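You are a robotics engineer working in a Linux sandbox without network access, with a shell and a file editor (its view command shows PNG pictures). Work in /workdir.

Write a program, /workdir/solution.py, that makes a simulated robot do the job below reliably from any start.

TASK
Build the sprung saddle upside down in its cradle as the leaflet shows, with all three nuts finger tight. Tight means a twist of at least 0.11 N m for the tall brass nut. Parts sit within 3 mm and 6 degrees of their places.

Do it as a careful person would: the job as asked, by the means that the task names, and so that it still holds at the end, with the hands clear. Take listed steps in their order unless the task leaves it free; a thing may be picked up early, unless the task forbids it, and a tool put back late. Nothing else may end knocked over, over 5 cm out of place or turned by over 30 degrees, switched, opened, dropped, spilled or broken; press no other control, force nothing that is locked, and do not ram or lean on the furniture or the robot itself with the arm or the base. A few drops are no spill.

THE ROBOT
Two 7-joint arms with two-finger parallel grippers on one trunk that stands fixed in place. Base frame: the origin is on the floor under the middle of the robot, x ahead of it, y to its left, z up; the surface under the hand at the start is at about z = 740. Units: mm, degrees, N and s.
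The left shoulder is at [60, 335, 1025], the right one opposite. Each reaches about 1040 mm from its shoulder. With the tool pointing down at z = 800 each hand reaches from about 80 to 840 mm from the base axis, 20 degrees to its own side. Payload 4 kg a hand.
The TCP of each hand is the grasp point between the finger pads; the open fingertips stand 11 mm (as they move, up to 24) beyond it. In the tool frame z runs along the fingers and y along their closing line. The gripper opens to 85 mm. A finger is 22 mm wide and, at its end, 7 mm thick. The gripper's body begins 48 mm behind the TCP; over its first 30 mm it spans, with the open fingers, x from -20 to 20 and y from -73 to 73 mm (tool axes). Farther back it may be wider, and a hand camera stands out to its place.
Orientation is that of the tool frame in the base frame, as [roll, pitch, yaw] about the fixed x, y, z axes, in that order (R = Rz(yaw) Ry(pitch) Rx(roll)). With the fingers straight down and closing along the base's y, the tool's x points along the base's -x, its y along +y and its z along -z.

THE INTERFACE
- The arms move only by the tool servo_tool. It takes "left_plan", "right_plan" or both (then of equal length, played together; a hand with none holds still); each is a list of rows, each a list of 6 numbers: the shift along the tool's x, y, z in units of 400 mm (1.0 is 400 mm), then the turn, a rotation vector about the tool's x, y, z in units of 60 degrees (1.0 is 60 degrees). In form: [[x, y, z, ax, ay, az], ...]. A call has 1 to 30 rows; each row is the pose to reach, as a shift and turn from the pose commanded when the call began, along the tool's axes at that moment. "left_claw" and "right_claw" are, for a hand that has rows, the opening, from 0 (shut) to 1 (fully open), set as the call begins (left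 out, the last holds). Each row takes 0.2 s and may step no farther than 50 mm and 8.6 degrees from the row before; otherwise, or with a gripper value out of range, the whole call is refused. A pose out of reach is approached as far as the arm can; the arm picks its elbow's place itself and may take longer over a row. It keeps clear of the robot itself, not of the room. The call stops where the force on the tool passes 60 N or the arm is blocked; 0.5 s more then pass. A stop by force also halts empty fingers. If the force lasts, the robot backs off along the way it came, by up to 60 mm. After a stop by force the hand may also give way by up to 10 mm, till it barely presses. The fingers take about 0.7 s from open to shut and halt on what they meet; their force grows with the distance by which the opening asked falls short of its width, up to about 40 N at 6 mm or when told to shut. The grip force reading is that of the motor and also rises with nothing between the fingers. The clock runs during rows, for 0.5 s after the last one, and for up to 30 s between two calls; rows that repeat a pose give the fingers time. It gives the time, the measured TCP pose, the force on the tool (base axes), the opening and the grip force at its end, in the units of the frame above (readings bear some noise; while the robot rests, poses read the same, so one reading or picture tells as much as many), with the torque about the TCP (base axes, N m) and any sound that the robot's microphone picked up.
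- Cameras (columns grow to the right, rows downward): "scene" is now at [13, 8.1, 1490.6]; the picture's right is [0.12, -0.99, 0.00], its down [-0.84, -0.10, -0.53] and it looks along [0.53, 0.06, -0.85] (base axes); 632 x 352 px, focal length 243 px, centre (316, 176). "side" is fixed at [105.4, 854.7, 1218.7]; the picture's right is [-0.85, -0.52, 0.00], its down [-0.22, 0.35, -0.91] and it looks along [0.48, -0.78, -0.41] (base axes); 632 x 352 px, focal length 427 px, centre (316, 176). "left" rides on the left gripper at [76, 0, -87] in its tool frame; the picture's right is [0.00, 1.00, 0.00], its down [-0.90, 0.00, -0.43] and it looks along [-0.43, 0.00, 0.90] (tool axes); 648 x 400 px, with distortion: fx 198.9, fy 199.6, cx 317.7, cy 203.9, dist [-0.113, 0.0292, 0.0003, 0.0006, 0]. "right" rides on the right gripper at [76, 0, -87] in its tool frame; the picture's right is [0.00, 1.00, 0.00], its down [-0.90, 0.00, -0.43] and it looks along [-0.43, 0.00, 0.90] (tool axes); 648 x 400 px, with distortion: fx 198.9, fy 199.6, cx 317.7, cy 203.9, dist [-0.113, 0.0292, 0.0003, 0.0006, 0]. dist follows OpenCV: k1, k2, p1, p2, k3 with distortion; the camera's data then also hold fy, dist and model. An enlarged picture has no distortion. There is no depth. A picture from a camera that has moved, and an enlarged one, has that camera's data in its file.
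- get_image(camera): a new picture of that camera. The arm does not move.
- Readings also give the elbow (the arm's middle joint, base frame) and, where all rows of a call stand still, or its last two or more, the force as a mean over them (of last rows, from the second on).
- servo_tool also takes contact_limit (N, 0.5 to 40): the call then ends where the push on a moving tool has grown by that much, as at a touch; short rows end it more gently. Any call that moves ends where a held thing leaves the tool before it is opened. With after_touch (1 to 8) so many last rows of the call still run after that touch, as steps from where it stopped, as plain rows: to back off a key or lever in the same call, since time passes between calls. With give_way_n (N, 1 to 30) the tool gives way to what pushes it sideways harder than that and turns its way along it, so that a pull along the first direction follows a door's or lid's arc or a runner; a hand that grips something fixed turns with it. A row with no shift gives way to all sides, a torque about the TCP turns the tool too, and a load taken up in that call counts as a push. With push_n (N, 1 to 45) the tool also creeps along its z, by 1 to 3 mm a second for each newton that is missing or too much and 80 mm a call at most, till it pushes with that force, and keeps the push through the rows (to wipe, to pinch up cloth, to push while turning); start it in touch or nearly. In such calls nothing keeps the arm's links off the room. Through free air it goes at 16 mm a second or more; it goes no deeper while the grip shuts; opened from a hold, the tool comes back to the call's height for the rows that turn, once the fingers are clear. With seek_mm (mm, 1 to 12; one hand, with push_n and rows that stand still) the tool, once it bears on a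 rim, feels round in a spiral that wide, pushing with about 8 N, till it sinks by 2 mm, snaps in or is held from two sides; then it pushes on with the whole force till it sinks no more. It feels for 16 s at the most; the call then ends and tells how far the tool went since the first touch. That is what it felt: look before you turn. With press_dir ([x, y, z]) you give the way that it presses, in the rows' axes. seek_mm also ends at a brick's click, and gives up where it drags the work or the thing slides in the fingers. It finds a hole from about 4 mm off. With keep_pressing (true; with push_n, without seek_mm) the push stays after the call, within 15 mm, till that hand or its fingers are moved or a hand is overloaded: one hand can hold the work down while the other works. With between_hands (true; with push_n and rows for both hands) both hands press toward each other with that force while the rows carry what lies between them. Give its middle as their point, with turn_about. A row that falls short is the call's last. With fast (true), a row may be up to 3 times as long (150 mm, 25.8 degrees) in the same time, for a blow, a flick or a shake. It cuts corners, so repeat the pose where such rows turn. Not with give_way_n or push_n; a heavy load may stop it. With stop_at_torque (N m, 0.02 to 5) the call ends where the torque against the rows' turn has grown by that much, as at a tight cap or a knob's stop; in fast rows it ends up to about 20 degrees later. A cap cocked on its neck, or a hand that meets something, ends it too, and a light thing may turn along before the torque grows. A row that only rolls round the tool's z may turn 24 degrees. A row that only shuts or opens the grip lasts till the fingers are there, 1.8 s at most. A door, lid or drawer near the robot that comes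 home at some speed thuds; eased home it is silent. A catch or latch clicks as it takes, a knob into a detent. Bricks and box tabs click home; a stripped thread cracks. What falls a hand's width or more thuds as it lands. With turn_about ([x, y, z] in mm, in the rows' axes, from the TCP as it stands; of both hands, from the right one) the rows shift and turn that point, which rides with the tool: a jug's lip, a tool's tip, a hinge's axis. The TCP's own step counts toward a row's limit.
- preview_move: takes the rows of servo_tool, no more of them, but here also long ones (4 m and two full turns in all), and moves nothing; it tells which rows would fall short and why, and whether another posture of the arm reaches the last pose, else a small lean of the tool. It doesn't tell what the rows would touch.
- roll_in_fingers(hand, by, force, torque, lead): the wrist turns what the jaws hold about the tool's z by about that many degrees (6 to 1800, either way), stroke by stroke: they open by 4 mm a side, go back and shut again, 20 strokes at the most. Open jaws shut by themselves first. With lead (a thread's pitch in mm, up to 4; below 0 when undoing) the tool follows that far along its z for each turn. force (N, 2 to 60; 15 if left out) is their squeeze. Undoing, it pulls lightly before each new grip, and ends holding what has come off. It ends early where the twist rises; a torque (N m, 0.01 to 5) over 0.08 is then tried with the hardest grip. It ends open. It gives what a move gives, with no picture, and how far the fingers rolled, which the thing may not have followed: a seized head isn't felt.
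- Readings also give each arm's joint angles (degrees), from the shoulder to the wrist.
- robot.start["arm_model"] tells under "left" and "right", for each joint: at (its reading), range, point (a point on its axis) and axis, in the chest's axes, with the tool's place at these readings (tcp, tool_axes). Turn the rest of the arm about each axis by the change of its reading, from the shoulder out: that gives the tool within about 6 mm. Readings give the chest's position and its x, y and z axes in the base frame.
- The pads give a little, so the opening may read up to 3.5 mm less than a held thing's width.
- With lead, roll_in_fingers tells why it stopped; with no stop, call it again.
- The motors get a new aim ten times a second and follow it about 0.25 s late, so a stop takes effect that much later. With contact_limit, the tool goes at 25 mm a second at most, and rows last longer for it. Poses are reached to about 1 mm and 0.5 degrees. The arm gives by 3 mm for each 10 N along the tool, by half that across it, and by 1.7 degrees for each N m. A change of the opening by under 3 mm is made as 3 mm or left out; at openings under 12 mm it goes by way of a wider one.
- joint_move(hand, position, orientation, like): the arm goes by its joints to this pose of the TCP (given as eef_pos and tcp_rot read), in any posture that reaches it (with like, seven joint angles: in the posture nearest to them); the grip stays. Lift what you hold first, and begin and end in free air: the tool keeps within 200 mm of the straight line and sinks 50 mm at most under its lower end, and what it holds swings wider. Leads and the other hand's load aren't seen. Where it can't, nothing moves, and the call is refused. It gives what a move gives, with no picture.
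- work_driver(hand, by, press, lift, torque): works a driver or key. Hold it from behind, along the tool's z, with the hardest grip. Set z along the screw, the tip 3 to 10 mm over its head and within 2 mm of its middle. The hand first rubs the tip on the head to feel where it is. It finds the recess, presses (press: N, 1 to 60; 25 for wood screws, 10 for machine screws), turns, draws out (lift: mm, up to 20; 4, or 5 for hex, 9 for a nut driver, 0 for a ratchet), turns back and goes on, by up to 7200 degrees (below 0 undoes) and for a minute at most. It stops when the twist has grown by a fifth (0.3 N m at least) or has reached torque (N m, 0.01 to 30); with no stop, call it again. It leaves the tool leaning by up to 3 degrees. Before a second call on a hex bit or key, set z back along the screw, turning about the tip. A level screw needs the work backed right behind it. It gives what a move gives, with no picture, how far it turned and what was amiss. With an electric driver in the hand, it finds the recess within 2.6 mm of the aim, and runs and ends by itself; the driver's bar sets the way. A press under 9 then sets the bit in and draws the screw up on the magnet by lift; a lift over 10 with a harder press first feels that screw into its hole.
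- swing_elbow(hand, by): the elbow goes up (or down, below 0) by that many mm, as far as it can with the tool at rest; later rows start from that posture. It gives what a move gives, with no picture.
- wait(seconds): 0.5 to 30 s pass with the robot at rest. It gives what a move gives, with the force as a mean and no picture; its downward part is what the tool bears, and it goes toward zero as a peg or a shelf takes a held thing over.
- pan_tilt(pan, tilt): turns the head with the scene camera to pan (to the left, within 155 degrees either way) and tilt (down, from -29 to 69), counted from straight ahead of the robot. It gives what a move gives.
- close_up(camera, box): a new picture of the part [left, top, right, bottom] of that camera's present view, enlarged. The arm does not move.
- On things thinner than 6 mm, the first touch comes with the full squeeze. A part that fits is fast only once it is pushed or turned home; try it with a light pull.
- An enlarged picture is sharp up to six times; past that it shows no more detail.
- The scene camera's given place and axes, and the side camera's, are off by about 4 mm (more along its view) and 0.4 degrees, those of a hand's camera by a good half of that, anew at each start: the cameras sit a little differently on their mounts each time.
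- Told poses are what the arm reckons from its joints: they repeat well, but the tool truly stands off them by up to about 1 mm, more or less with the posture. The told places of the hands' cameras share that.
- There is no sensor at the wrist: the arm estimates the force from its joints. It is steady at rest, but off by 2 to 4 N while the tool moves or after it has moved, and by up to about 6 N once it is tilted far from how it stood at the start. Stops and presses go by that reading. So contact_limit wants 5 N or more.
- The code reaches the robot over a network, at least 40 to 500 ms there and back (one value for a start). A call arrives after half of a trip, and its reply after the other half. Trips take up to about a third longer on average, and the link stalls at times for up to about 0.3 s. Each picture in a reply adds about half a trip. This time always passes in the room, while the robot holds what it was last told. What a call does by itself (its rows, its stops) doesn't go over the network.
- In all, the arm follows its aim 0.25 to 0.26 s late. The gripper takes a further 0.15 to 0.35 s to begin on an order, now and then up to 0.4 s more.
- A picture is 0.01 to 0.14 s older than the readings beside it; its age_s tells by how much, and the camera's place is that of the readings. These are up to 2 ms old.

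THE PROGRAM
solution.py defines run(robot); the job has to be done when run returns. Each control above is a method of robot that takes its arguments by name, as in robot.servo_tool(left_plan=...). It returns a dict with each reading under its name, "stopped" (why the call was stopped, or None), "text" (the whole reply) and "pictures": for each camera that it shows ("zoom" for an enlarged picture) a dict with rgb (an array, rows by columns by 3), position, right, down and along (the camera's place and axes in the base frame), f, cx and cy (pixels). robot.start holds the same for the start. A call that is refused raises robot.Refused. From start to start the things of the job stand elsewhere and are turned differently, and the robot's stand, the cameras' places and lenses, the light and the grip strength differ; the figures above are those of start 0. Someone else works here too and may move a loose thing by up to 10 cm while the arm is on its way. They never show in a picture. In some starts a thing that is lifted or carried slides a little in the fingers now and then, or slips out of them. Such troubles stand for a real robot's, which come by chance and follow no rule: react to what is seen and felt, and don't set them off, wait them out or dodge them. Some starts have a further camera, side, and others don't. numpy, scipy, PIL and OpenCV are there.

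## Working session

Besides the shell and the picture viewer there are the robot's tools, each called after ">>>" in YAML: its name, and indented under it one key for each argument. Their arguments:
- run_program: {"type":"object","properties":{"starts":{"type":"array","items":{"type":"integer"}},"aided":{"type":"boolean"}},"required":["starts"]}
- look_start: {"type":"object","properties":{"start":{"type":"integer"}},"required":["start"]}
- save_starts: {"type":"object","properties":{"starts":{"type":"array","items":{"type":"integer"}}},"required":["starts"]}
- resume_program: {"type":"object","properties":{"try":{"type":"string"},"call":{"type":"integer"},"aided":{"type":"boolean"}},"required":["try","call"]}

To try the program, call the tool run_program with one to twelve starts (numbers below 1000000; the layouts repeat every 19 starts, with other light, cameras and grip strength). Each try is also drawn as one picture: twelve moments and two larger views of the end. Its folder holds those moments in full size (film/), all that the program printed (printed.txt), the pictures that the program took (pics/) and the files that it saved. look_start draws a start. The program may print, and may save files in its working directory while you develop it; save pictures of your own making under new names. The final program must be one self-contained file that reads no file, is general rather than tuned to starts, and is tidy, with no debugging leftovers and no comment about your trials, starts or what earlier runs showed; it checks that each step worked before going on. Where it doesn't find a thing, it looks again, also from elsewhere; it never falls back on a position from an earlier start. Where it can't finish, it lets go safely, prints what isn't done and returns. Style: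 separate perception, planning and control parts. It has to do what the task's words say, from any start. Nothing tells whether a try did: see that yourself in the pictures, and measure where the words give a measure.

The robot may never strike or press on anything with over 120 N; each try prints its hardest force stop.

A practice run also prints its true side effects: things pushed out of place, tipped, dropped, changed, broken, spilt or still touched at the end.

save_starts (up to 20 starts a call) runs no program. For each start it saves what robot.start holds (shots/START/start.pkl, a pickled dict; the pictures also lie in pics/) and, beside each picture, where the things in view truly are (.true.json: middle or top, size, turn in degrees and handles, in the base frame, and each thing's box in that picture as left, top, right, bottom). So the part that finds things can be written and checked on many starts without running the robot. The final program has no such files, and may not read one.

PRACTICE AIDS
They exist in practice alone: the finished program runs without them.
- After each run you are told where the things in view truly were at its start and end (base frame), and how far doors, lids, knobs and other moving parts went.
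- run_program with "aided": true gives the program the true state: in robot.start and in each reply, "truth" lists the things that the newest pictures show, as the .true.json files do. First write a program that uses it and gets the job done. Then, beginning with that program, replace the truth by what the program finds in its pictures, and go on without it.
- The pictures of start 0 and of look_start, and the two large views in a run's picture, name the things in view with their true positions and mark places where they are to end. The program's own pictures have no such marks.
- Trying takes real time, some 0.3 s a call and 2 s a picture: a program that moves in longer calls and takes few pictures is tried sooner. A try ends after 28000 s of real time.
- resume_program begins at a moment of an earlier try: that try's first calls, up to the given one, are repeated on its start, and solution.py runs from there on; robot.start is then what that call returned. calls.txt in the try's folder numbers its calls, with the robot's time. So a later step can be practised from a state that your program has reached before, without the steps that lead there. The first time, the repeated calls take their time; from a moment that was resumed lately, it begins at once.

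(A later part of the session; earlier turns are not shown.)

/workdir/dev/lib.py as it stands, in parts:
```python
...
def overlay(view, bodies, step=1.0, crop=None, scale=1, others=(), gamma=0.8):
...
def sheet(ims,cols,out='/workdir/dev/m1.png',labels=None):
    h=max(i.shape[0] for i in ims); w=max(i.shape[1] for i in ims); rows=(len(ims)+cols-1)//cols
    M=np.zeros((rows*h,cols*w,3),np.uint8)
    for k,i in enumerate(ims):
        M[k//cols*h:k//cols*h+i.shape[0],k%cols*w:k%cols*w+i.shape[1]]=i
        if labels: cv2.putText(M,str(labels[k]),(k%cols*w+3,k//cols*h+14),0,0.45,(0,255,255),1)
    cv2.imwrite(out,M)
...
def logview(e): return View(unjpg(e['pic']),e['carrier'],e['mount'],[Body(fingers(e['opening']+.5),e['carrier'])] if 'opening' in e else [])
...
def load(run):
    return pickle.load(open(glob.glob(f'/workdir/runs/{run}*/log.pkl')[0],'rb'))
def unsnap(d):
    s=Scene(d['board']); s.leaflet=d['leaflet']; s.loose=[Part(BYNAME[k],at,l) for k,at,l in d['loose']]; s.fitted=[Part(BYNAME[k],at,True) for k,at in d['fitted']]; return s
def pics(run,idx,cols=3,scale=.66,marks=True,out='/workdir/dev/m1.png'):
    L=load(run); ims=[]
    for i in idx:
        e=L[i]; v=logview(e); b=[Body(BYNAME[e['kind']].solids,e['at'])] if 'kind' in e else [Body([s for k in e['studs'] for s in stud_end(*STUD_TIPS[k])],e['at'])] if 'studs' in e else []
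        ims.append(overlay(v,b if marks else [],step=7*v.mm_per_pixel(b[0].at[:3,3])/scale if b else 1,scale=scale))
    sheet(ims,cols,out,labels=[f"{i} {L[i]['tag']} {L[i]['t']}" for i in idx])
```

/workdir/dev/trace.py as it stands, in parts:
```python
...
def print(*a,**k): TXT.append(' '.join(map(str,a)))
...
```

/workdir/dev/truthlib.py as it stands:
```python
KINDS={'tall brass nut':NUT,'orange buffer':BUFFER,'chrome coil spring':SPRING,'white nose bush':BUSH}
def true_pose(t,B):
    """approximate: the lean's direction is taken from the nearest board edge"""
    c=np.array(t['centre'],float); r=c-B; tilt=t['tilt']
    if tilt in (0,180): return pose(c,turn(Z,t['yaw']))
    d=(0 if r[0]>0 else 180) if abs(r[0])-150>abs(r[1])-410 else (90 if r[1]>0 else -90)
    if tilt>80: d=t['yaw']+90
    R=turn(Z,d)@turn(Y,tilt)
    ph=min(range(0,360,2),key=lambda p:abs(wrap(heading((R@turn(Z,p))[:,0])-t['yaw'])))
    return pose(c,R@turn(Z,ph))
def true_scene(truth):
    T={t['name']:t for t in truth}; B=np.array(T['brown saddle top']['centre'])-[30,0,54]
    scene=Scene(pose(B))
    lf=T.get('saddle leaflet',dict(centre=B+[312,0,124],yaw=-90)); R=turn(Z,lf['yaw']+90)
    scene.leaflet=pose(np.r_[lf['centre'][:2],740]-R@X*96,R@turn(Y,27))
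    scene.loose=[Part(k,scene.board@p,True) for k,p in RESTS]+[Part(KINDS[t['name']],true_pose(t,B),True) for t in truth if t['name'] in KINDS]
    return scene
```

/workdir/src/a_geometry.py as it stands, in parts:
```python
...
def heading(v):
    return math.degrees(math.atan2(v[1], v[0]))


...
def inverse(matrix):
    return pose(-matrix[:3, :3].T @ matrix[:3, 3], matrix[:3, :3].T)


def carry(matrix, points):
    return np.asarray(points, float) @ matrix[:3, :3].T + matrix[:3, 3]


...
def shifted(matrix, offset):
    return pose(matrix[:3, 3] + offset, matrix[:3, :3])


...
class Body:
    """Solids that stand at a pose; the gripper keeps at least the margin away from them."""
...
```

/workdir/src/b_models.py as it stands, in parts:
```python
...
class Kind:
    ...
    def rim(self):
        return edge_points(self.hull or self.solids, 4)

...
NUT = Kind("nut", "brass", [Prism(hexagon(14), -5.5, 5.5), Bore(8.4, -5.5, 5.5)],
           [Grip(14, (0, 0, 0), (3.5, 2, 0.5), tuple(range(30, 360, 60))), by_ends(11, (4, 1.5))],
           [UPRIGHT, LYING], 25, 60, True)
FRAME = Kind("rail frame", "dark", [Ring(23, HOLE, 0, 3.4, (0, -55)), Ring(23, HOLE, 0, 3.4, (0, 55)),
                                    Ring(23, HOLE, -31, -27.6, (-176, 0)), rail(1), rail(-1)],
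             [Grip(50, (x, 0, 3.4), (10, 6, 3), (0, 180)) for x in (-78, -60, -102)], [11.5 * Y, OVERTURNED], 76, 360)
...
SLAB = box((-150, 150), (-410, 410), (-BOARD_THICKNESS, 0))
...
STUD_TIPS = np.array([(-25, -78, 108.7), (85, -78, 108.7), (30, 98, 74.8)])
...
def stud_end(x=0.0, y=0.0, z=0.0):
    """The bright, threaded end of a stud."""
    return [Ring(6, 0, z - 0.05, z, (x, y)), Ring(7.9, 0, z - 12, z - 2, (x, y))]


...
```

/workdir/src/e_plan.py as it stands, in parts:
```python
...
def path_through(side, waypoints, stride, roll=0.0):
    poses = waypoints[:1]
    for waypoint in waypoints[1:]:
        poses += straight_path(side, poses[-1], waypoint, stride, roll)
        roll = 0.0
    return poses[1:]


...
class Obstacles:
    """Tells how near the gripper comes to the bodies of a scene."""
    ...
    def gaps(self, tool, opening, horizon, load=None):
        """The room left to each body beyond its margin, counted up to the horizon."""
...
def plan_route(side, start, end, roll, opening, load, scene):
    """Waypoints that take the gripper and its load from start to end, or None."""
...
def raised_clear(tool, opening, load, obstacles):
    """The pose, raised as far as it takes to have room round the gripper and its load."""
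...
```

```bash
cd /workdir; grep -n "nut" runs/024_start202/trace.txt | grep -v "fitted\|^[0-9]*:nut" | sed -n 1,34p | cut -c1-230
```

```text
13:  60.1 spot seat[  30. -210.   16.] seat[ 100. -210.   16.] cap[  29. -285.   15.] cap[  99. -285.   15.] frame[ 64. 245.  44.] bracket[-19. 385.  12.] buffer[-112.   11.   18.] buffer[-179.  -64.    9.] nut[ -17. -268.    6.] 
14:  74.7   locate nut 0.62 [ -17. -267.    5.] moved [-0.36  0.55 -0.  ] tilt 0 colour [0.98, 0.94] | true [-0.02 -0.16 -0.88] tilt 0 # 20
77: 379.2   locate nut 0.66 [ 148. -364.    5.] moved [1.31 0.78 0.  ] tilt 0 colour [0.99, 0.94] | true [-0.23 -0.15 -0.89] tilt 0 # 72
116: 533.0   locate nut 0.60 [ -77. -427.   -2.] moved [ 1.2   0.26 -0.01] tilt 90 colour [1.0, 1.0] | true [-0.04 -0.21 -0.38] tilt 90 # 108
142: 648.4 -- plan_fitting nut on the far rear stud nut [ -18. -267.    6.] left g0 cost 3.0 lean 0/0 drop 0 to [ 85. -78. 133.]
160: 890.3 -- plan_fitting nut on the near rear stud nut [ 149. -364.    6.] right g0 cost 3.7 lean 0/0 drop 0 to [-25. -78. 133.]
179:1145.8 -- plan_fitting nut on the nose stud nut [ -77. -427.   -2.] None
180:1145.8 -- plan_standing nut on the nose stud nut [ -77. -427.   -2.] right g0 cost 15.6 lean 36/45 drop 2 to [-23. 205.  26.]
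183:1169.6 HITCH nut on the nose stud the fingers did not close on the nut [ -80. -442.   18.] w 0.0
186:1177.4 sightings nut [(0.5, [-121.0, 239.0, 18.0]), (0.47, [-68.0, -416.0, -2.0]), (0.42, [-119.0, 239.0, 18.0]), (0.4, [98.0, -291.0, 7.0])] [([-68.0, -415.0, -2.0], 90), ([-26.0, -79.0, 105.0], 0), ([84.0, -79.0, 105.0], 0)]
187:1187.6   locate nut 0.28 [-114.  246.   10.] moved [ 6.35  6.58 -8.72] tilt 31 colour [0.0, 0.0] | true [  88.31 -324.64   94.88] tilt 0 # 162
188:1197.6   locate nut 0.53 [ -68. -416.   -2.] moved [ 0.66  0.14 -0.  ] tilt 90 colour [0.85, 1.0] | true [-0.06  0.77 -0.34] tilt 90 # 164
189:1197.6 -- plan_fitting nut on the nose stud nut [ -68. -416.   -2.] None
190:1197.6 -- plan_standing nut on the nose stud nut [ -68. -416.   -2.] right g0 cost 17.7 lean 18/54 drop 0 to [  -8. -193.   27.]
193:1223.5 HITCH nut on the nose stud the fingers did not close on the nut [ -67. -431.   24.] w 8.4
196:1231.2 sightings nut [(0.43, [-119.0, 239.0, 18.0]), (0.4, [20.0, -288.0, 19.0]), (0.4, [98.0, -291.0, 7.0]), (0.4, [62.0, -59.0, 7.0])] [([-67.0, -416.0, -2.0], 90), ([-26.0, -79.0, 105.0], 0), ([84.0, -79.0, 105.0], 0)] # [1
197:1240.9   locate nut 0.28 [-114.  246.   10.] moved [ 4.97  7.14 -8.29] tilt 29 colour [0.0, 0.0] | true [  88.05 -324.69   94.44] tilt 0 # 176
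198:1250.4   locate nut 0.24 [  30. -291.    7.] moved [ 10.61  -2.55 -12.  ] tilt 90 colour [0.01, 0.02] | true [ -97.35 -124.93   -9.34] tilt 90 # 178
199:1262.7   locate nut 0.27 [ 105. -287.    7.] moved [7.56 3.7  0.  ] tilt 90 colour [0.0, 0.0] | true [-172.25 -128.42   -9.34] tilt 90 # 180
200:1269.2   locate nut 0.23 [ -66. -428.    0.] moved [ 2.21 13.18 -0.97] tilt 73 colour [0.01, 0.33] | true [-1.11 12.42 -2.37] tilt 90 # 182
202:1284.1   locate nut 0.31 [ 75. -61.  47.] moved [12.86 -2.2  39.91] tilt 49 colour [0.0, 0.0] | true [  8.97 -17.75  57.74] tilt 0 # 184
203:1291.8   locate nut 0.26 [ 14. -86. 137.] moved [-7.82  9.35  3.71] tilt 62 colour [0.0, 0.0] | true [-40.24   7.53 -32.8 ] tilt 0 # 186
204:1299.9   locate nut 0.19 [ 18. -95. 128.] moved [-9.73  1.07 -6.01] tilt 73 colour [0.0, 0.0] | true [-44.11  15.94 -23.08] tilt 0 # 188
205:1306.0 sightings nut [(0.16, [-65.0, -415.0, 7.0])] [([-67.0, -416.0, -2.0], 90), ([-26.0, -79.0, 105.0], 0), ([84.0, -79.0, 105.0], 0)] # [190]
206:1310.6   locate nut 0.49 [ -67. -416.   -2.] moved [-1.37 -0.98 -9.  ] tilt 90 colour [0.87, 1.0] | true [-0.1  -0.02 -0.34] tilt 90 # 191
207:1310.6 -- plan_fitting nut on the nose stud nut [ -67. -416.   -2.] None
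208:1310.6 -- plan_standing nut on the nose stud nut [ -67. -416.   -2.] right g0 cost 20.2 lean 18/54 drop 0 to [ -14. -346.   27.]
211:1335.7 HITCH nut on the nose stud the fingers did not close on the nut [ -66. -432.   24.] w 8.4
214:1343.8 sightings nut [(0.39, [62.0, -59.0, 7.0]), (0.35, [54.0, -95.0, 106.0]), (0.33, [7.0, 77.0, 47.0]), (0.32, [-67.0, -86.0, 7.0])] [([-67.0, -415.0, -2.0], 90), ([-26.0, -78.0, 105.0], 0), ([84.0, -78.0, 105.0], 0)] # [19
216:1358.8   locate nut 0.36 [ 75. -61.  47.] moved [12.62 -2.18 40.22] tilt 48 colour [0.0, 0.0] | true [  9.2  -16.78  57.44] tilt 0 # 203
217:1371.3   locate nut 0.29 [ 50. -83. 137.] moved [-4.07 11.41 31.  ] tilt 90 colour [0.0, 0.0] | true [ 34.23   5.68 -32.44] tilt 0 # 205
218:1379.9   locate nut 0.42 [ 0. 84.  6.] moved [ -6.5    6.91 -40.29] tilt 71 colour [0.0, 0.0] | true [ -26.35 -161.83   98.35] tilt 0 # 207
219:1390.3   locate nut 0.22 [ -66. -428.   -0.] moved [ 0.65 14.36 -1.15] tilt 72 colour [0.01, 0.33] | true [-0.95 13.14 -2.2 ] tilt 90 # 209
220:1400.0   locate nut 0.20 [-55. -94.  48.] moved [12.37 -7.63 41.42] tilt 71 colour [0.0, 0.0] | true [28.92 16.2  56.24] tilt 0 # 211
```

```bash
cd /workdir; sed -n 180,194p runs/024_start202/trace.txt | cut -c1-200; awk '$2>1145 && $2<1172' runs/024_start202/calls.txt | cut -c1-200 | tr '\n' ';'; cd dev; python3 - <<'E'
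exec(open('lib.py').read())
L=load('024_start202'); I=[i for i,e in enumerate(L) if e['tag']=='again' and float(e['t'])>1140]
pics('024_start202',[108,109,*I,164],cols=3,scale=.5)
E
```

```text
1145.8 -- plan_standing nut on the nose stud nut [ -77. -427.   -2.] right g0 cost 15.6 lean 36/45 drop 2 to [-23. 205.  26.]
1162.7   again 0.77 [-0.37 -1.17  0.  ] | true [ 0.33  0.96 -0.38] tilt 90 # 152
nut on the nose stud: the fingers did not close on the nut
1169.6 HITCH nut on the nose stud the fingers did not close on the nut [ -80. -442.   18.] w 0.0
1177.4 board_again 0.64 [-1.11  0.15  0.06  0.01 -0.   -0.2 ] # 153
1177.4 TRUTH [([-68.0, -415.0, -2.0], 90), ([-26.0, -79.0, 105.0], 0), ([84.0, -79.0, 105.0], 0)]
1177.4 sightings nut [(0.5, [-121.0, 239.0, 18.0]), (0.47, [-68.0, -416.0, -2.0]), (0.42, [-119.0, 239.0, 18.0]), (0.4, [98.0, -291.0, 7.0])] [([-68.0, -415.0, -2.0], 90), ([-26.0, -79.0, 105.0], 0), 
1187.6   locate nut 0.28 [-114.  246.   10.] moved [ 6.35  6.58 -8.72] tilt 31 colour [0.0, 0.0] | true [  88.31 -324.64   94.88] tilt 0 # 162
1197.6   locate nut 0.53 [ -68. -416.   -2.] moved [ 0.66  0.14 -0.  ] tilt 90 colour [0.85, 1.0] | true [-0.06  0.77 -0.34] tilt 90 # 164
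1197.6 -- plan_fitting nut on the nose stud nut [ -68. -416.   -2.] None
1197.6 -- plan_standing nut on the nose stud nut [ -68. -416.   -2.] right g0 cost 17.7 lean 18/54 drop 0 to [  -8. -193.   27.]
1216.7   again 0.78 [-0.2  -0.24  0.  ] | true [ 0.14  1.02 -0.34] tilt 90 # 166
nut on the nose stud: the fingers did not close on the nut
1223.5 HITCH nut on the nose stud the fingers did not close on the nut [ -67. -431.   24.] w 8.4
1231.2 board_again 0.64 [-1.12  0.21  0.07  0.01 -0.   -0.2 ] # 167
453 1145.8 s servo_tool;454 1146.0 s close_up;455 1159.8 s servo_tool;456 1162.7 s servo_tool;457 1162.9 s close_up;458 1164.7 s servo_tool;459 1166.6 s servo_tool;460 1168.4 s servo_tool;461 1169.6 s wait;462 1171.1 s servo_tool;
```

View /workdir/dev/m1.png

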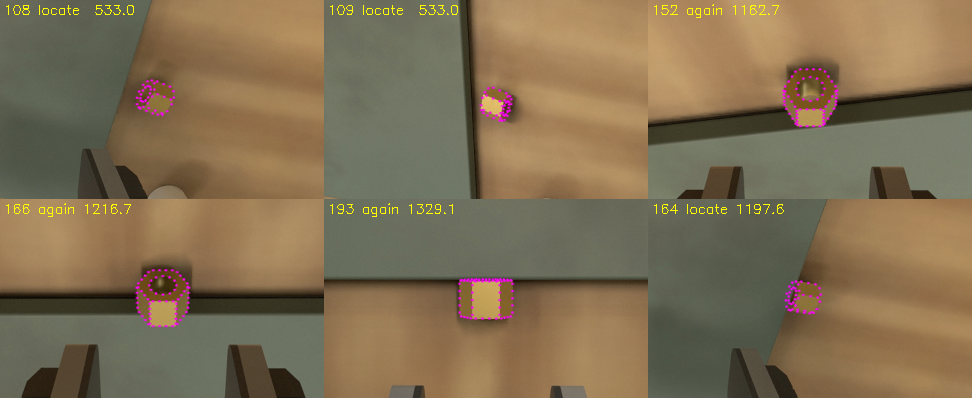

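```bash
cd /workdir; f(){ echo "== $1"; awk -v a=$2 -v b=$3 '($1+0)>=a && ($1+0)<=b' runs/024_start$1/trace.txt | grep -v "pads\|TRUTH\|sightings" | sed "s/; the commanded pose is now the measured one//" | cut -c1-${4:-175}; }; f 206 828 905; f 208 490 560; f 212 420 475; f 214 1040 1215 ; f 205 190 230
```

```text
== 206
 836.2   again 0.68 [-0.06  0.1   0.  ] | true [-0.36 -0.3  -0.77] tilt 0 # 135
 840.1    * servo_tool {'contact_limit': 10} -> stopped in row 6 (right hand): the force on the tool changed by as much as was asked; the commanded pose now lies on the row's 
 840.1 HITCH nut on the near rear stud the fingers met something on their way to the nut [-163. -141.   23.] w 28.1
 848.5 board_again 0.58 [-0.02  0.13 -0.01  0.   -0.   -0.06] # 136
 856.1   locate nut 0.56 [-163. -143.   -4.] moved [-0.23  0.18  0.  ] tilt 0 colour [0.98, 0.94] | true [-0.14 -0.48 -0.77] tilt 0 # 137
 856.1 -- plan_fitting nut on the near rear stud nut [-163. -143.   -4.] None
 856.1 -- plan_fitting nut on the near rear stud nut [ 214. -284.   -4.] None
 856.1 -- plan_standing nut on the near rear stud nut [-163. -143.   -4.] right g0 cost 5.5 lean 0/0 drop 0 to [-113. -224.   26.]
 866.4   again 0.75 [0.32 0.07 0.  ] | true [-0.46 -0.56 -0.77] tilt 0 # 139
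 870.3    * servo_tool {'contact_limit': 10} -> stopped in row 6 (right hand): the force on the tool changed by as much as was asked; the commanded pose now lies on the row's 
 870.3 HITCH nut on the near rear stud the fingers met something on their way to the nut [-166. -144.   24.] w 22.0
 877.8 board_again 0.58 [-0.02  0.05 -0.02  0.   -0.   -0.06] # 140
 884.7   locate nut 0.60 [-163. -142.   -4.] moved [-0.09  0.64 -0.  ] tilt 0 colour [0.99, 0.94] | true [-0.37 -1.2  -0.77] tilt 0 # 141
 884.7 -- plan_fitting nut on the near rear stud nut [-163. -142.   -4.] None
 884.7 -- plan_fitting nut on the near rear stud nut [ 214. -284.   -4.] None
 884.7 -- plan_standing nut on the near rear stud nut [-163. -142.   -4.] right g0 cost 7.4 lean 0/0 drop 0 to [-110. -222.   26.]
 899.1    * swing_elbow {'hand': 'right', 'by': 200} -> None [-163. -142.   72.] z 821.4 F [1.0, -1.4, 0.8] w 28.1 []
 899.1   again 0.61 [-0.59 -0.92  0.  ] | true [ 0.22 -0.28 -0.77] tilt 0 # 143
 903.0    * servo_tool {'contact_limit': 10} -> stopped in row 6 (right hand): the force on the tool changed by as much as was asked; the commanded pose now lies on the row's 
 903.0 HITCH nut on the near rear stud the fingers met something on their way to the nut [-164. -143.   21.] w 28.1
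== 208
 491.3   again 0.38 [ 0.11 -1.19 -0.  ] | true [-88.     0.15 -14.03] tilt 0 # 98
 498.2   held 0.34 1 [-0.08  0.09 -0.  ] [-0.    0.66  0.01] w 50.1 | true [-0.07 -0.1  -0.89] tilt 0 # 99
 498.2   held 0.42 0 [-0.21 -0.1   1.49] [ 0.   -0.52 -0.02] w 50.1 | true [ 0.25 -0.17 -0.2 ] tilt 0 # 100
 508.3    * swing_elbow {'hand': 'left', 'by': 200} -> None [ 30.  25. 135.] z 885.1 F [0.6, -1.0, -0.1] w 50.1 []
 508.3   held 0.47 0 [-0.52 -0.03  0.74] [ 0.   -0.21 -0.01] w 50.1 | true [-0.05 -0.05  0.07] tilt 0 # 101
 508.3   studs 0.30 [-0.62  0.16  0.04] # 102
 508.3 HITCH rail frame on its studs the studs are not where they were [ 30.  25. 135.] w 50.1
 523.1 board_again 0.66 [-0.07  0.64 -0.03  0.    0.   -0.03] # 104
 559.8   locate rail frame 0.61 [-25. 246.  30.] moved [  6.43   1.71 -21.48] tilt 0 colour [0.84, 0.8] | true [-0.54  0.23 -0.33] tilt 0 # 113
 559.8 -- plan_fitting rail frame on its studs rail frame [ 63. 245.  43.] left g1 cost 2.5 lean 0/0 drop 0 to [ 30. -22. 107.]
== 212
 424.1   again 0.53 [-0.87  0.43 -0.  ] | true [-87.83  -0.51 -13.12] tilt 0 # 86
 430.7   held 0.53 1 [0.02 0.   0.  ] [ 0.    0.23 -0.01] w 50.0 | true [ 0.11  0.1  -0.75] tilt 0 # 87
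 430.7   held 0.64 0 [-0.13  0.05  0.9 ] [-0.01 -0.33 -0.  ] w 50.0 | true [ 0.31  0.15 -0.35] tilt 0 # 88
 432.3    * servo_tool {'contact_limit': 18} -> stopped in row 4 (left hand): the held thing left the tool [-15. 246.  81.] z 830.0 F [-0.4, -0.5, -0.5] w 38.4 
 432.3 HITCH rail frame on its studs the rail frame does not come up with the hand [-15. 246.  81.] w 38.4
 438.7 board_again 0.66 [-0.38  0.24 -0.    0.   -0.    0.  ] # 89
 474.3   locate rail frame 0.68 [-26. 246.  31.] moved [ -9.48 -47.69   0.05] tilt 0 colour [0.82, 0.71] | true [ 0.49 -0.37  0.2 ] tilt 0 # 98
 474.3 -- plan_fitting rail frame on its studs rail frame [ 62. 246.  43.] left g0 cost 0.9 lean 0/0 drop 0 to [ 30.  -0. 107.]
== 214
1054.4    * servo_tool {'push_n': 8, 'seek_mm': 3} -> None [ 28.  98. 105.] z 854.5 F [0.5, -0.8, 9.4] w 14.0 ['the right tool went since the first touch: [-1.0, 1.5, -0.3]']
1056.7    * servo_tool {'contact_limit': 10} -> stopped in row 8 (right hand): the force on the tool changed by as much as was asked; the commanded pose now lies on the row's 
1073.9    * servo_tool {'push_n': 8, 'seek_mm': 3} -> None [ 26.  98. 104.] z 853.4 F [2.5, -3.4, 10.3] w 14.0 ['the right tool went since the first touch: [-0.8, -1.1, -0.9]'
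1091.1    * servo_tool {'push_n': 8, 'seek_mm': 3} -> stopped in row 2 (right hand): it sank and bears again, or is held from two sides [29. 96. 98.] z 847.2 F [1.4, 1.8, 1.9]
1091.1 HITCH nut on the nose stud the nut does not go down its stud [29. 96. 98.] w 14.0
1110.5 board_again 0.64 [-0.01  0.2   0.07  0.01  0.    0.22] # 142
1118.8   locate nut 0.64 [ -23. -443.   -4.] moved [ 0.76 -0.46 -0.  ] tilt 0 colour [0.99, 0.38] | true [-0.72 -0.32 -1.06] tilt 0 # 151
1118.8 -- plan_fitting nut on the nose stud nut [ -23. -443.   -4.] right g0 cost 3.0 lean 0/0 drop 0 to [30. 98. 99.]
1122.9   again 0.74 [-0.38 -0.48  0.  ] | true [-0.34  0.15 -1.06] tilt 0 # 153
1128.8   held 0.60 1 [ 0.12  0.08 -0.  ] [-0.   0.1  0. ] w 14.0 | true [-0.42  0.26 -0.06] tilt 0 # 154
1128.8   held 0.59 0 [ 0.07  0.01 -0.11] [-0.    0.02  0.  ] w 14.0 | true [-0.43  0.33 -0.17] tilt 0 # 155
1136.1    !! servo_tool ['heard: thud'] elbows [67.0, 335.0, 1446.0] [161.1, -272.0, 1429.0]
1136.1    * servo_tool {} -> stopped in row 21 (right hand): the held thing left the tool [ -41. -137.  164.] z 913.6 F [1.4, 1.4, 1.2] w 0.0 
1136.1 HITCH nut on the nose stud the right arm stopped: stopped in row 21 (right hand): the held thing left the tool [ -41. -137.  164.] w 0.0
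1142.6 board_again 0.65 [-0.04  0.17  0.08  0.01  0.    0.22] # 156
1153.0   locate nut 0.57 [ -43. -135.    5.] moved [-1.17 -0.06 -0.  ] tilt 0 colour [0.99, 0.72] | true [ 0.43 -0.31 -1.06] tilt 0 # 165
1153.0 -- plan_fitting nut on the nose stud nut [ -43. -135.    5.] None
1153.0 -- plan_standing nut on the nose stud nut [ -43. -135.    5.] right g0 cost 7.5 lean 9/9 drop 0 to [ -19. -370.   26.]
1173.0    * swing_elbow {'hand': 'right', 'by': 200} -> None [ -48. -146.   81.] z 830.2 F [-0.8, 0.4, 1.6] w 28.1 []
1173.0   again 0.75 [ 0.23 -0.66  0.  ] | true [ 0.21  0.36 -1.06] tilt 0 # 167
1179.0   held 0.66 1 [ 0.24 -0.07 -0.04] [ 0.   0.1 -0. ] w 15.5 | true [ 0.21  0.63 -0.06] tilt 0 # 168
1179.0   held 0.67 0 [ 0.19  0.   -0.27] [ 0.    0.04 -0.  ] w 15.5 | true [ 0.3   0.83 -0.3 ] tilt 0 # 169
1181.8 HITCH nut on the nose stud the right arm has no clear way [ -44. -139.   69.] w 15.5
1194.5 board_again 0.65 [-0.03  0.21  0.08  0.    0.    0.23] # 170
1205.2   locate nut 0.48 [ -43. -135.    5.] moved [-0.61  0.07 -0.  ] tilt 0 colour [0.99, 0.71] | true [-0.12 -0.43 -1.06] tilt 0 # 179
1205.2 -- plan_fitting nut on the nose stud nut [ -43. -135.    5.] None
1205.2 -- plan_standing nut on the nose stud nut [ -43. -135.    5.] right g0 cost 7.5 lean 9/9 drop 0 to [ -20. -372.   26.]
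== 205
 196.7   lowered [0.32 0.43 0.02] [-0.2 -0.7  6.1]
 204.8   fitted buffer 0.65 [ 0.6   0.04 -0.58] | true [-0.23  0.07 -0.27] tilt 0 # 45
 204.8 -- plan_fitting buffer on the near rear stud buffer [ 222. -246.    9.] right g0 cost 4.0 lean 0/0 drop 0 to [-25. -78.  86.]
 204.8 HITCH buffer on the near rear stud the right arm has no clear way [ -4. -15. 137.] w 49.9
 213.3 board_again 0.66 [-0.35  0.16 -0.05  0.    0.    0.  ] # 46
 213.3 -- plan_fitting buffer on the near rear stud buffer [ 222. -246.    9.] right g0 cost 4.4 lean 10/10 drop 0 to [-23. -76.  86.]
 219.0    * swing_elbow {'hand': 'right', 'by': 200} -> None [ 216. -256.   83.] z 832.4 F [0.8, 0.3, 0.5] w 37.1 []
 219.0   again 0.78 [-0.14 -0.45 -0.  ] | true [-0.22  0.5  -0.59] tilt 0 # 47
 225.2   held 0.47 1 [ 0.17  0.02 -0.03] [ 0.   -0.87 -0.  ] w 22.9 | true [ 0.23  0.44 -0.59] tilt 0 # 48
 225.2   held 0.52 0 [-0.42  0.04  0.65] [-0.   0.2  0. ] w 22.9 | true [ 0.   -0.04 -0.02] tilt 0 # 49
```

```bash
cd /workdir; f(){ echo "== $1"; awk -v a=$2 -v b=$3 '($1+0)>=a && ($1+0)<=b' runs/024_start$1/trace.txt | grep -v "pads\|TRUTH\|sightings" | sed "s/; the commanded pose is now the measured one//; s/the force on the tool changed by as much as was asked; the commanded pose now lies on the row's[^[]*/touch /" | cut -c1-${4:-175}; }; f 206 903 945; f 214 1015 1055 ; f 208 560 640; f 208 955 1010; grep -h "board_again\|saddle" runs/024_start206/trace.txt | head -4; cd dev; python3 - <<'E'
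exec(open('lib.py').read())
L=load('024_start206'); ims=[]
for i in (135,137,143):
    e=L[i]; v=logview(e); b=L[137]['scene']['board']
    ims.append(overlay(v,[Body(NUT.solids,e['at']),Body([SLAB],b)],step=2,scale=.6))
L=load('024_start214'); I=[i for i,e in enumerate(L) if e['tag'] in('held','stud') and 1025<float(e['t'])<1050][-3:]
for i in I:
    e=L[i]; v=logview(e); ims.append(overlay(v,[Body(NUT.solids,e['at'])] if 'kind' in e else [Body(stud_end(*STUD_TIPS[2]),e['at'])],step=1,scale=.6))
L=load('024_start208')
for i in (102,103):
    e=L[i]; v=logview(e); ims.append(overlay(v,[Body(stud_end(*STUD_TIPS[i-102]),e['at'])],step=1,scale=.6))
sheet(ims,3)
E
```

```text
== 206
 903.0    * servo_tool {'contact_limit': 10} -> stopped in row 6 (right hand): touch [-164. -143.   21.] z 769.9 F [1.3, -1.2, 1.0] w 28.1 
 903.0 HITCH nut on the near rear stud the fingers met something on their way to the nut [-164. -143.   21.] w 28.1
 913.6 board_again 0.58 [-0.    0.09 -0.01  0.   -0.   -0.06] # 144
 919.8   locate nut 0.53 [-163. -143.   -4.] moved [0.44 0.17 0.  ] tilt 0 colour [0.98, 0.93] | true [-0.22 -0.45 -0.77] tilt 0 # 145
 919.8 -- plan_fitting nut on the near rear stud nut [-163. -143.   -4.] None
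 919.8 -- plan_fitting nut on the near rear stud nut [ 214. -284.   -4.] None
 919.8 -- plan_standing nut on the near rear stud nut [-163. -143.   -4.] right g0 cost 7.6 lean 18/18 drop 0 to [-107. -221.   26.]
 929.7   again 0.67 [0.59 0.06 0.  ] | true [-0.81 -0.51 -0.77] tilt 0 # 147
 936.2   held 0.31 1 [ 0.14  0.11 -0.05] [0.   1.53 0.  ] w 14.0 | true [-1.01 -0.13  0.22] tilt 1 # 148
 936.2   held 0.32 0 [-0.09  0.01  0.19] [-0.    0.48  0.  ] w 14.0 | true [-0.87 -0.1   0.37] tilt 1 # 149
 940.7   held 0.36 0 [-0.09 -0.04  0.09] [-0.    0.04  0.  ] w 14.0 | true [-0.93 -0.36 -0.87] tilt 1 # 150
== 214
1018.1    * servo_tool {'contact_limit': 10} -> stopped in row 8 (right hand): touch [ 30.  98. 106.] z 855.4 F [0.2, 0.8, 2.0] w 14.0 
1035.2    * servo_tool {'push_n': 8, 'seek_mm': 3} -> None [ 30.  97. 105.] z 854.8 F [2.2, -0.5, 7.8] w 14.0 ['the right tool went since the first touch: [-0.6, -0.8, -0.3]']
1037.3    * servo_tool {'contact_limit': 10} -> stopped in row 7 (right hand): touch [ 29.  97. 105.] z 854.7 F [0.3, 1.7, 1.4] w 14.0 
1054.4    * servo_tool {'push_n': 8, 'seek_mm': 3} -> None [ 28.  98. 105.] z 854.5 F [0.5, -0.8, 9.4] w 14.0 ['the right tool went since the first touch: [-1.0, 1.5, -0.3]']
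== 208
 578.4   again 0.48 [-0.23 -0.25 -0.  ] | true [-88.27   0.81 -12.69] tilt 0 # 115
 585.4   held 0.41 1 [ 0.83 -0.09 -0.01] [ 0.    0.42 -0.02] w 49.7 | true [-0.23 -0.38  0.31] tilt 0 # 116
 585.4   held 0.44 0 [-0.39 -0.05  0.64] [ 0.   -0.31 -0.03] w 49.7 | true [ 0.24 -0.38  0.47] tilt 0 # 117
 593.7   held 0.22 0 [-0.41  0.01 -1.89] [-0.    0.92 -0.  ] w 49.7 | true [ 0.72 -1.97 -3.57] tilt 6 # 118
 593.7   studs 0.38 [ 2.12  0.   -0.17] # 119
 600.8    * servo_tool {'contact_limit': 10} -> stopped in row 4 (left hand): touch [ 31. -17. 122.] z 872.0 F [-0.6, -2.7, 2.0] w 49.7 
 606.4    * servo_tool {'push_n': 8, 'seek_mm': 3} -> stopped in row 2 (left hand): it sank and bears again, or is held from two sides [ 30. -16. 112.] z 861.6 F [1.0, -2.4, 1
 607.7    * servo_tool {'contact_limit': 10} -> stopped in row 3 (left hand): touch [ 30. -16. 112.] z 861.4 F [0.2, -1.8, 0.8] w 49.7 
 607.7   lowered [0.19 1.2  4.29] [ 0.2 -1.8  0.8]
 616.2   fitted rail frame 0.28 [ 0.72 -0.02  0.76] | true [ 0.71 88.92 -5.38] tilt 4 # 121
 616.2 -- plan_fitting reflector bracket on its studs reflector bracket [-23. 386.  12.] left g0 cost 0.8 lean 0/0 drop 0 to [ 30. -85. 133.]
 619.0   again 0.32 [ 5.66 -0.53  0.  ] | true [ 1.63 -0.41 15.89] tilt 0 # 122
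 627.5   held 0.39 1 [0.81 0.15 0.  ] [ 0.01 -1.45 -0.01] w 11.2 | true [ 0.4  -0.04 -1.1 ] tilt 0 # 123
 627.5   held 0.42 0 [-0.12 -0.02  0.79] [ 0.01 -0.72 -0.02] w 11.2 | true [ 0.31 -0.06 -0.31] tilt 0 # 124
 637.5   held 0.45 0 [ 0.07  0.06 -1.6 ] [ 0.02 -0.67 -0.03] w 10.8 | true [-0.07  0.24 -2.12] tilt 0 # 125
 637.5   studs 0.68 [0.88 0.05 0.  ] # 126
== 208
 955.2    * servo_tool {} -> stopped in row 11 (right hand): the held thing left the tool [ -40. -409.   76.] z 826.1 F [2.4, -0.7, 0.5] w 0.0 
 955.2 HITCH nut on the near rear stud the right arm stopped: stopped in row 11 (right hand): the held thing left the tool [ -40. -409.   76.] w 0.0
 962.0 board_again 0.61 [ 0.06  1.03  0.1   0.02  0.   -0.33] # 148
 971.9   locate nut 0.65 [  -5. -403.    5.] moved [-0.6  -0.47 -0.  ] tilt 0 colour [1.0, 0.96] | true [-1.   -1.05 -1.32] tilt 0 # 157
 971.9 -- plan_fitting nut on the near rear stud nut [  -5. -403.    5.] right g0 cost 2.5 lean 0/0 drop 0 to [-25. -78. 133.]
 975.9   again 0.81 [ 0.34 -0.13  0.  ] | true [-1.34 -0.92 -1.32] tilt 0 # 159
 982.4   held 0.57 1 [ 0.09  0.09 -0.  ] [-0.   0.3  0. ] w 14.0 | true [-1.42  0.11 -0.32] tilt 0 # 160
 982.4   held 0.56 0 [ 0.15  0.05 -0.2 ] [-0.    0.13  0.  ] w 14.0 | true [-1.55  0.2  -0.53] tilt 0 # 161
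 991.3   held 0.59 0 [-0.16 -0.1   0.21] [-0.   -0.18  0.  ] w 14.0 | true [-0.14 -0.84 -0.42] tilt 0 # 162
 991.3   studs 0.63 [0.13 1.3  0.  ] # 163
 996.7   lowered [-0.05  0.15  0.56] [ 0.3 -1.   4.6]
  33.7 saddle 0.80 [575.02  45.47 749.29   0.02   0.04   0.01] # [3, 4, 5]
  52.5 saddle 0.76 [575.33  45.5  749.28   0.02   0.02   0.  ] # [7, 8, 9]
  58.9 board_again 0.63 [-4.68 -2.86 -0.12 -0.24  0.55 -0.27] # 10
 172.4 board_again 0.62 [ 0.14 -0.31 -0.02  0.   -0.   -0.  ] # 41
```

View /workdir/dev/m1.png

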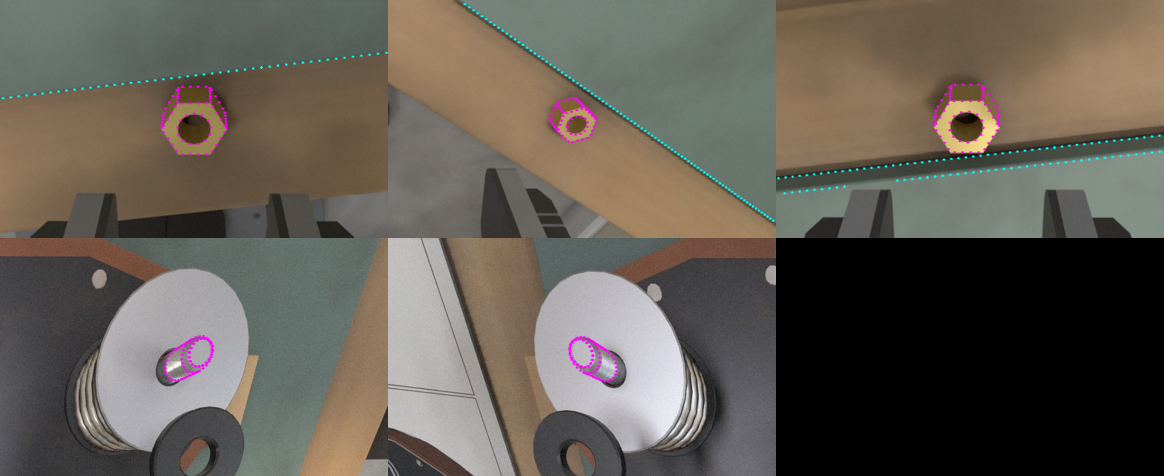

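```bash
cd /workdir; awk '($1+0)>=985 && ($1+0)<=1018' runs/024_start214/trace.txt | cut -c1-170; cd dev; python3 - <<'E'
exec(open('lib.py').read())
L=load('024_start208')
for i in (113,115,116,118,119,121,122,126):
    e=L[i]; print(i,e['t'],[(t['name'][-6:],t['centre'],t['yaw'],t['tilt']) for t in e['truth'] if t['name'][-5:] in('board','frame','e top','acket')])
ims=[]
for i in (117,118):
    e=L[i]; ims.append(overlay(logview(e),[Body(FRAME.solids,e['at'])],step=4,scale=.6))
e=L[119]; ims.append(overlay(logview(e),[Body(stud_end(*STUD_TIPS[0]),e['at'])],step=1,scale=.6))
L=load('024_start214'); I=[i for i,e in enumerate(L) if e['tag'] in('held','stud') and 995<float(e['t'])<1050][-3:]
for i in I:
    e=L[i]; v=logview(e); ims.append(overlay(v,[Body(NUT.solids,e['at'])] if 'kind' in e else [Body(stud_end(*STUD_TIPS[2]),e['at'])],step=1,scale=.6))
sheet(ims,3)
E
```

```text
 990.3    * swing_elbow {'hand': 'right', 'by': 200} -> None [ -23. -443.   73.] z 822.3 F [0.8, -0.2, 0.3] w 28.1 []
 990.3   again 0.74 [-0.24 -0.33  0.  ] | true [-0.42  0.48 -1.12] tilt 0 # 137
 996.2   held 0.61 1 [ 0.66  0.06 -0.  ] [0.   0.15 0.  ] w 14.0 | true [ 0.    0.04 -0.12] tilt 0 # 138
 996.2   held 0.60 0 [-0.02  0.01  0.03] [0.   0.02 0.  ] w 14.0 | true [ 0.01  0.03 -0.09] tilt 0 # 139
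1007.3   held 0.64 0 [-0.12 -0.03  0.13] [ 0.   -0.16 -0.  ] w 14.0 | true [-0.22 -0.37 -0.06] tilt 0 # 140
1007.3   studs 0.62 [-1.02  0.26  0.  ] # 141
113  559.8 [(' frame', [500.0, 391.0, 780.0], 0.0, 0), ('racket', [505.0, 530.0, 778.0], -90.0, 0), (' board', [525.0, 145.0, 768.0], -90.0, 0), ('le top', [555.0, 145.0, 803.0], -90.0, 0)]
115  578.4 [(' frame', [500.0, 391.0, 780.0], 0.0, 0), ('racket', [505.0, 530.0, 778.0], -90.0, 0), (' board', [525.0, 145.0, 768.0], -90.0, 0), ('le top', [555.0, 145.0, 803.0], -90.0, 0)]
116  585.4 [(' frame', [501.0, 390.0, 780.0], 0.0, 0), ('racket', [505.0, 530.0, 778.0], -90.0, 0), (' board', [525.0, 145.0, 768.0], -90.0, 0), ('le top', [555.0, 145.0, 803.0], -90.0, 0)]
118  593.7 [(' frame', [556.0, 173.0, 854.0], -90.0, 6), ('racket', [512.0, 530.0, 778.0], -90.0, 0), ('le top', [559.0, 145.0, 803.0], -90.0, 0), (' board', [529.0, 145.0, 768.0], -90.0, 0)]
119  593.7 [(' frame', [556.0, 173.0, 854.0], -90.0, 6), ('racket', [512.0, 530.0, 778.0], -90.0, 0), ('le top', [559.0, 145.0, 803.0], -90.0, 0), (' board', [529.0, 145.0, 768.0], -90.0, 0)]
121  616.2 [(' frame', [558.0, 156.0, 837.0], -90.0, 4), ('racket', [512.0, 530.0, 778.0], -90.0, 0), (' board', [529.0, 145.0, 768.0], -90.0, 0), ('le top', [559.0, 145.0, 803.0], -90.0, 0)]
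122  619.0 [(' frame', [558.0, 156.0, 837.0], -90.0, 4), ('racket', [512.0, 530.0, 778.0], -90.0, 0), (' board', [529.0, 145.0, 768.0], -90.0, 0), ('le top', [559.0, 145.0, 803.0], -90.0, 0)]
126  637.5 [(' frame', [558.0, 156.0, 837.0], -90.0, 4), ('racket', [559.0, 91.0, 885.0], -90.0, 0), ('le top', [559.0, 145.0, 803.0], -90.0, 0), (' board', [529.0, 145.0, 768.0], -90.0, 0)]
```

View /workdir/dev/m1.png

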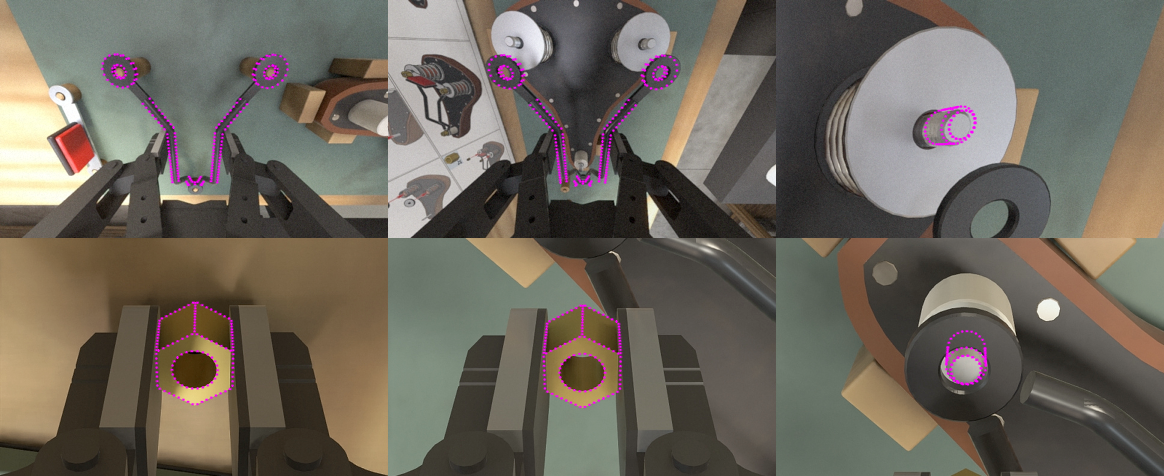

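```bash
cd /workdir; grep -h "frame" runs/024_start214/trace.txt | cut -c1-170; grep -A8 "plan_fitting rail" runs/024_start214/trace.txt | tail -7 | cut -c1-170; for s in runs/02[34]_start*/trace.txt; do grep -h -B1 "fitted rail" $s | tr '\n' ' ' | cut -c1-170; echo; done; cd dev; python3 - <<'E'
exec(open('lib.py').read())
E=pickle.load(open('/workdir/runs/024_start208/elb.pkl','rb'))
for e in E:
    if e[1]=='left' and 584<e[0]<594: print(e[0],e[2],np.array(e[3:]).round(0).astype(int).tolist())
L=load('024_start208'); e=L[113]; sc=unsnap(e['scene']); part=[p for p in sc.loose if p.kind is FRAME][0]; part.at=L[115]['at']; sc.loose.remove(part)
pick=L[116]['carrier']; at=inverse(pick)@part.at; load_=carry(at,FRAME.rim[::3]); ob=Obstacles(sc)
start=raised_clear(shifted(pick,30*Z),50,load_,ob); end=L[118]['carrier']
route=plan_route('left',start,end,-E[0][-1]*0,50,load_,sc); print([carry(inverse(sc.board),w[:3,3]).round() for w in [start]+route])
for t in path_through('left',[start,*route],22,0):
    g=ob.gaps(t,50,25,carry(at,FRAME.rim)); k=g.argmin(); print(carry(inverse(sc.board),t[:3,3]).round(),round(heading(t[:3,0])),k,g[k].round(1),'nose',carry(inverse(sc.board)@t@at,(-176,0,-31)).round())
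E
```

```text
  55.5 spot seat[  30. -210.   16.] seat[ 100. -210.   16.] cap[  30. -285.   15.] cap[ 100. -285.   15.] frame[ 63. 245.  44.] bracket[-20. 385.  12.] buffer[-149. -180.
 475.4 -- plan_fitting rail frame on its studs rail frame [ 63. 245.  44.] left g0 cost 1.9 lean 0/0 drop 0 to [ 30.  -0. 107.]
 525.3   fitted rail frame 0.26 [ 0.11 -0.04  2.56] | true [ 0.52 88.71 -5.13] tilt 4 # 106
 529.6   fitted rail frame 0.22 [-0.7  -0.01  1.56] | true [ 0.52 88.71 -5.13] tilt 4 # 107
 488.8   held 0.42 1 [-0.09  0.01  0.  ] [ 0.    0.29 -0.01] w 49.7 | true [-0.11 -0.51 -1.14] tilt 0 # 101
 488.8   held 0.55 0 [-0.11  0.02  1.01] [-0.   -0.4  -0.01] w 49.7 | true [ 0.09 -0.48 -0.74] tilt 0 # 102
 494.7   held 0.28 0 [1.03 0.26 1.02] [-0.    0.41 -0.  ] w 49.7 | true [-1.11  1.12 -0.5 ] tilt 4 # 103
 494.7   studs 0.44 [ 0.4  -0.47 -0.1 ] # 104
 499.3    * servo_tool {'contact_limit': 10} -> stopped in row 5 (left hand): the force on the tool changed by as much as was asked; the commanded pose now lies on the ro
 516.4    * servo_tool {'push_n': 8, 'seek_mm': 3} -> None [ 32.   0. 115.] z 864.3 F [-8.2, 0.0, 9.8] w 49.7 ['the left tool went since the first touch: [1.3, -0.3, -4.4
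 517.7    * servo_tool {'contact_limit': 10} -> stopped in row 3 (left hand): the force on the tool changed by as much as was asked; the commanded pose now lies on the ro
 608.1   lowered [ 0.21 -0.35  0.74] [-1.5  0.2  2. ]  616.1   fitted rail frame 0.34 [ 0.18 -0.84 -0.12] | true [  0.4   87.93 -12.43] tilt 0 # 94 

 681.1   lowered [ 0.34 -0.27  0.93] [-1.   1.8  3.4]  690.8   fitted rail frame 0.42 [0.57 0.04 0.87] | true [  0.42  87.52 -11.49] tilt 0 # 98 

 718.6   lowered [-0.08 -0.26  0.97] [-1.5  1.8  9.3]  727.3   fitted rail frame 0.37 [0.53 0.07 0.68] | true [ -0.46  88.82 -12.24] tilt 0 # 114 

 537.8   lowered [ 0.35 -0.75  1.13] [-1.1  1.9  6.5]  548.2   fitted rail frame 0.34 [-0.   -0.68 -0.53] | true [  0.22  87.95 -11.63] tilt 0 # 92 

 618.1   lowered [ 0.32 -0.55  0.88] [-0.3 -0.7  4.6]  627.3   fitted rail frame 0.41 [ 0.72 -0.03  1.12] | true [  0.13  87.76 -11.89] tilt 0 # 108 

 604.4   lowered [ 0.47 -0.5   1.23] [-1.   0.2  5.3]  613.8   fitted rail frame 0.38 [0.72 0.04 0.57] | true [ -0.2   87.67 -11.91] tilt 0 # 122 

 628.3   lowered [ 0.53 -0.11  1.2 ] [-2.6  1.2  4.4]  636.9   fitted rail frame 0.42 [-0.02 -0.68  0.18] | true [  0.29  88.05 -11.58] tilt 0 # 136 

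 559.3   lowered [ 0.17 -0.14  1.57] [-1.2 -0.1  5.6]  568.1   fitted rail frame 0.41 [ 0.17  0.01 -0.01] | true [  0.31  87.76 -12.3 ] tilt 0 # 115 

 506.3   lowered [ 0.22 -0.06  1.51] [-2.7  0.   1.9]  514.7   fitted rail frame 0.35 [-0.6  -0.05 -0.02] | true [  0.85  87.63 -11.83] tilt 0 # 112 

 607.7   lowered [0.19 1.2  4.29] [ 0.2 -1.8  0.8]  616.2   fitted rail frame 0.28 [ 0.72 -0.02  0.76] | true [ 0.71 88.92 -5.38] tilt 4 # 121 

 451.3   lowered [ 0.3  -0.8   1.13] [-2.   0.8  6.3]  460.7   fitted rail frame 0.41 [0.57 0.04 1.15] | true [  1.12  87.73 -12.29] tilt 0 # 94 

 556.6   lowered [ 0.56 -0.08  1.47] [-1.5 -0.9  5.1]  565.0   fitted rail frame 0.40 [ 0.7  -0.   -0.35] | true [  1.04  87.9  -11.89] tilt 0 # 118 

 511.0   lowered [ 0.47 -0.02  0.  ] [-3.   0.1  3.2]  519.4   fitted rail frame 0.52 [ 0.07 -0.71 -0.27] | true [  0.44  87.98 -11.82] tilt 0 # 106 

 509.0   lowered [ 0.22 -0.33  1.27] [1.  1.5 5.2]  518.9   fitted rail frame 0.43 [ 0.82 -0.09  1.63] | true [  0.54  87.65 -11.57] tilt 0 # 94 

 517.7   lowered [ 0.65 -0.94  5.27] [-1.7 -0.1  0.6]  525.3   fitted rail frame 0.26 [ 0.11 -0.04  2.56] | true [ 0.52 88.71 -5.13] tilt 4 # 106  529.6   fitted rail fra

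584.3 servo_tool [327, 336, 1350, 527, 390, 807, 0, 39, 12, 100, -11, 43, 17]
585.4 wait [327, 336, 1350, 527, 390, 807, 0, 39, 12, 100, -11, 43, 17]
588.0 servo_tool [310, 333, 1363, 532, 390, 837, 0, 36, 12, 98, -10, 46, 16]
592.9 servo_tool [318, 278, 1353, 555, 148, 884, 13, 39, -13, 83, 10, 60, 62]
593.7 servo_tool [318, 278, 1353, 555, 149, 885, 13, 39, -13, 83, 10, 60, 62]
[array([  2., 245.,  87.]), array([  2., 245.,  87.]), array([-40., 245.,  87.]), array([-40.,   3., 135.]), array([ 30.,   3., 135.]), array([ 30.,   3., 135.])]
[  2. 245.  87.] 0 0 25.0 nose [-113.  246.   41.]
[-19. 245.  87.] 0 0 25.0 nose [-133.  246.   41.]
[-40. 245.  87.] 0 0 25.0 nose [-154.  246.   40.]
[-40. 225.  91.] -8 0 25.0 nose [-153.  241.   44.]
[-40. 205.  95.] -15 0 25.0 nose [-150.  235.   48.]
[-40. 185.  99.] -22 5 21.7 nose [-145.  229.   52.]
[-40. 165. 103.] -30 0 25.0 nose [-139.  222.   56.]
[-40. 144. 107.] -37 0 25.0 nose [-130.  215.   60.]
[-40. 124. 111.] -45 5 22.5 nose [-120.  206.   64.]
[-40. 104. 115.] -52 5 24.3 nose [-109.  195.   68.]
[-40.  84. 119.] -60 0 25.0 nose [-97. 183.  72.]
[-40.  64. 123.] -67 0 25.0 nose [-83. 170.  76.]
[-40.  44. 127.] -75 0 25.0 nose [-69. 154.  80.]
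[-40.  24. 131.] -82 0 25.0 nose [-55. 137.  84.]
[-40.   3. 135.] -90 0 25.0 nose [-40. 118.  88.]
[-22.   3. 135.] -90 0 25.0 nose [-22. 118.  88.]
[ -5.   3. 135.] -90 5 22.0 nose [ -5. 118.  88.]
[ 13.   3. 135.] -90 5 12.7 nose [ 13. 118.  88.]
[ 30.   3. 135.] -90 3 11.1 nose [ 30. 118.  88.]
[ 30.   3. 135.] -90 3 11.1 nose [ 30. 118.  88.]
```

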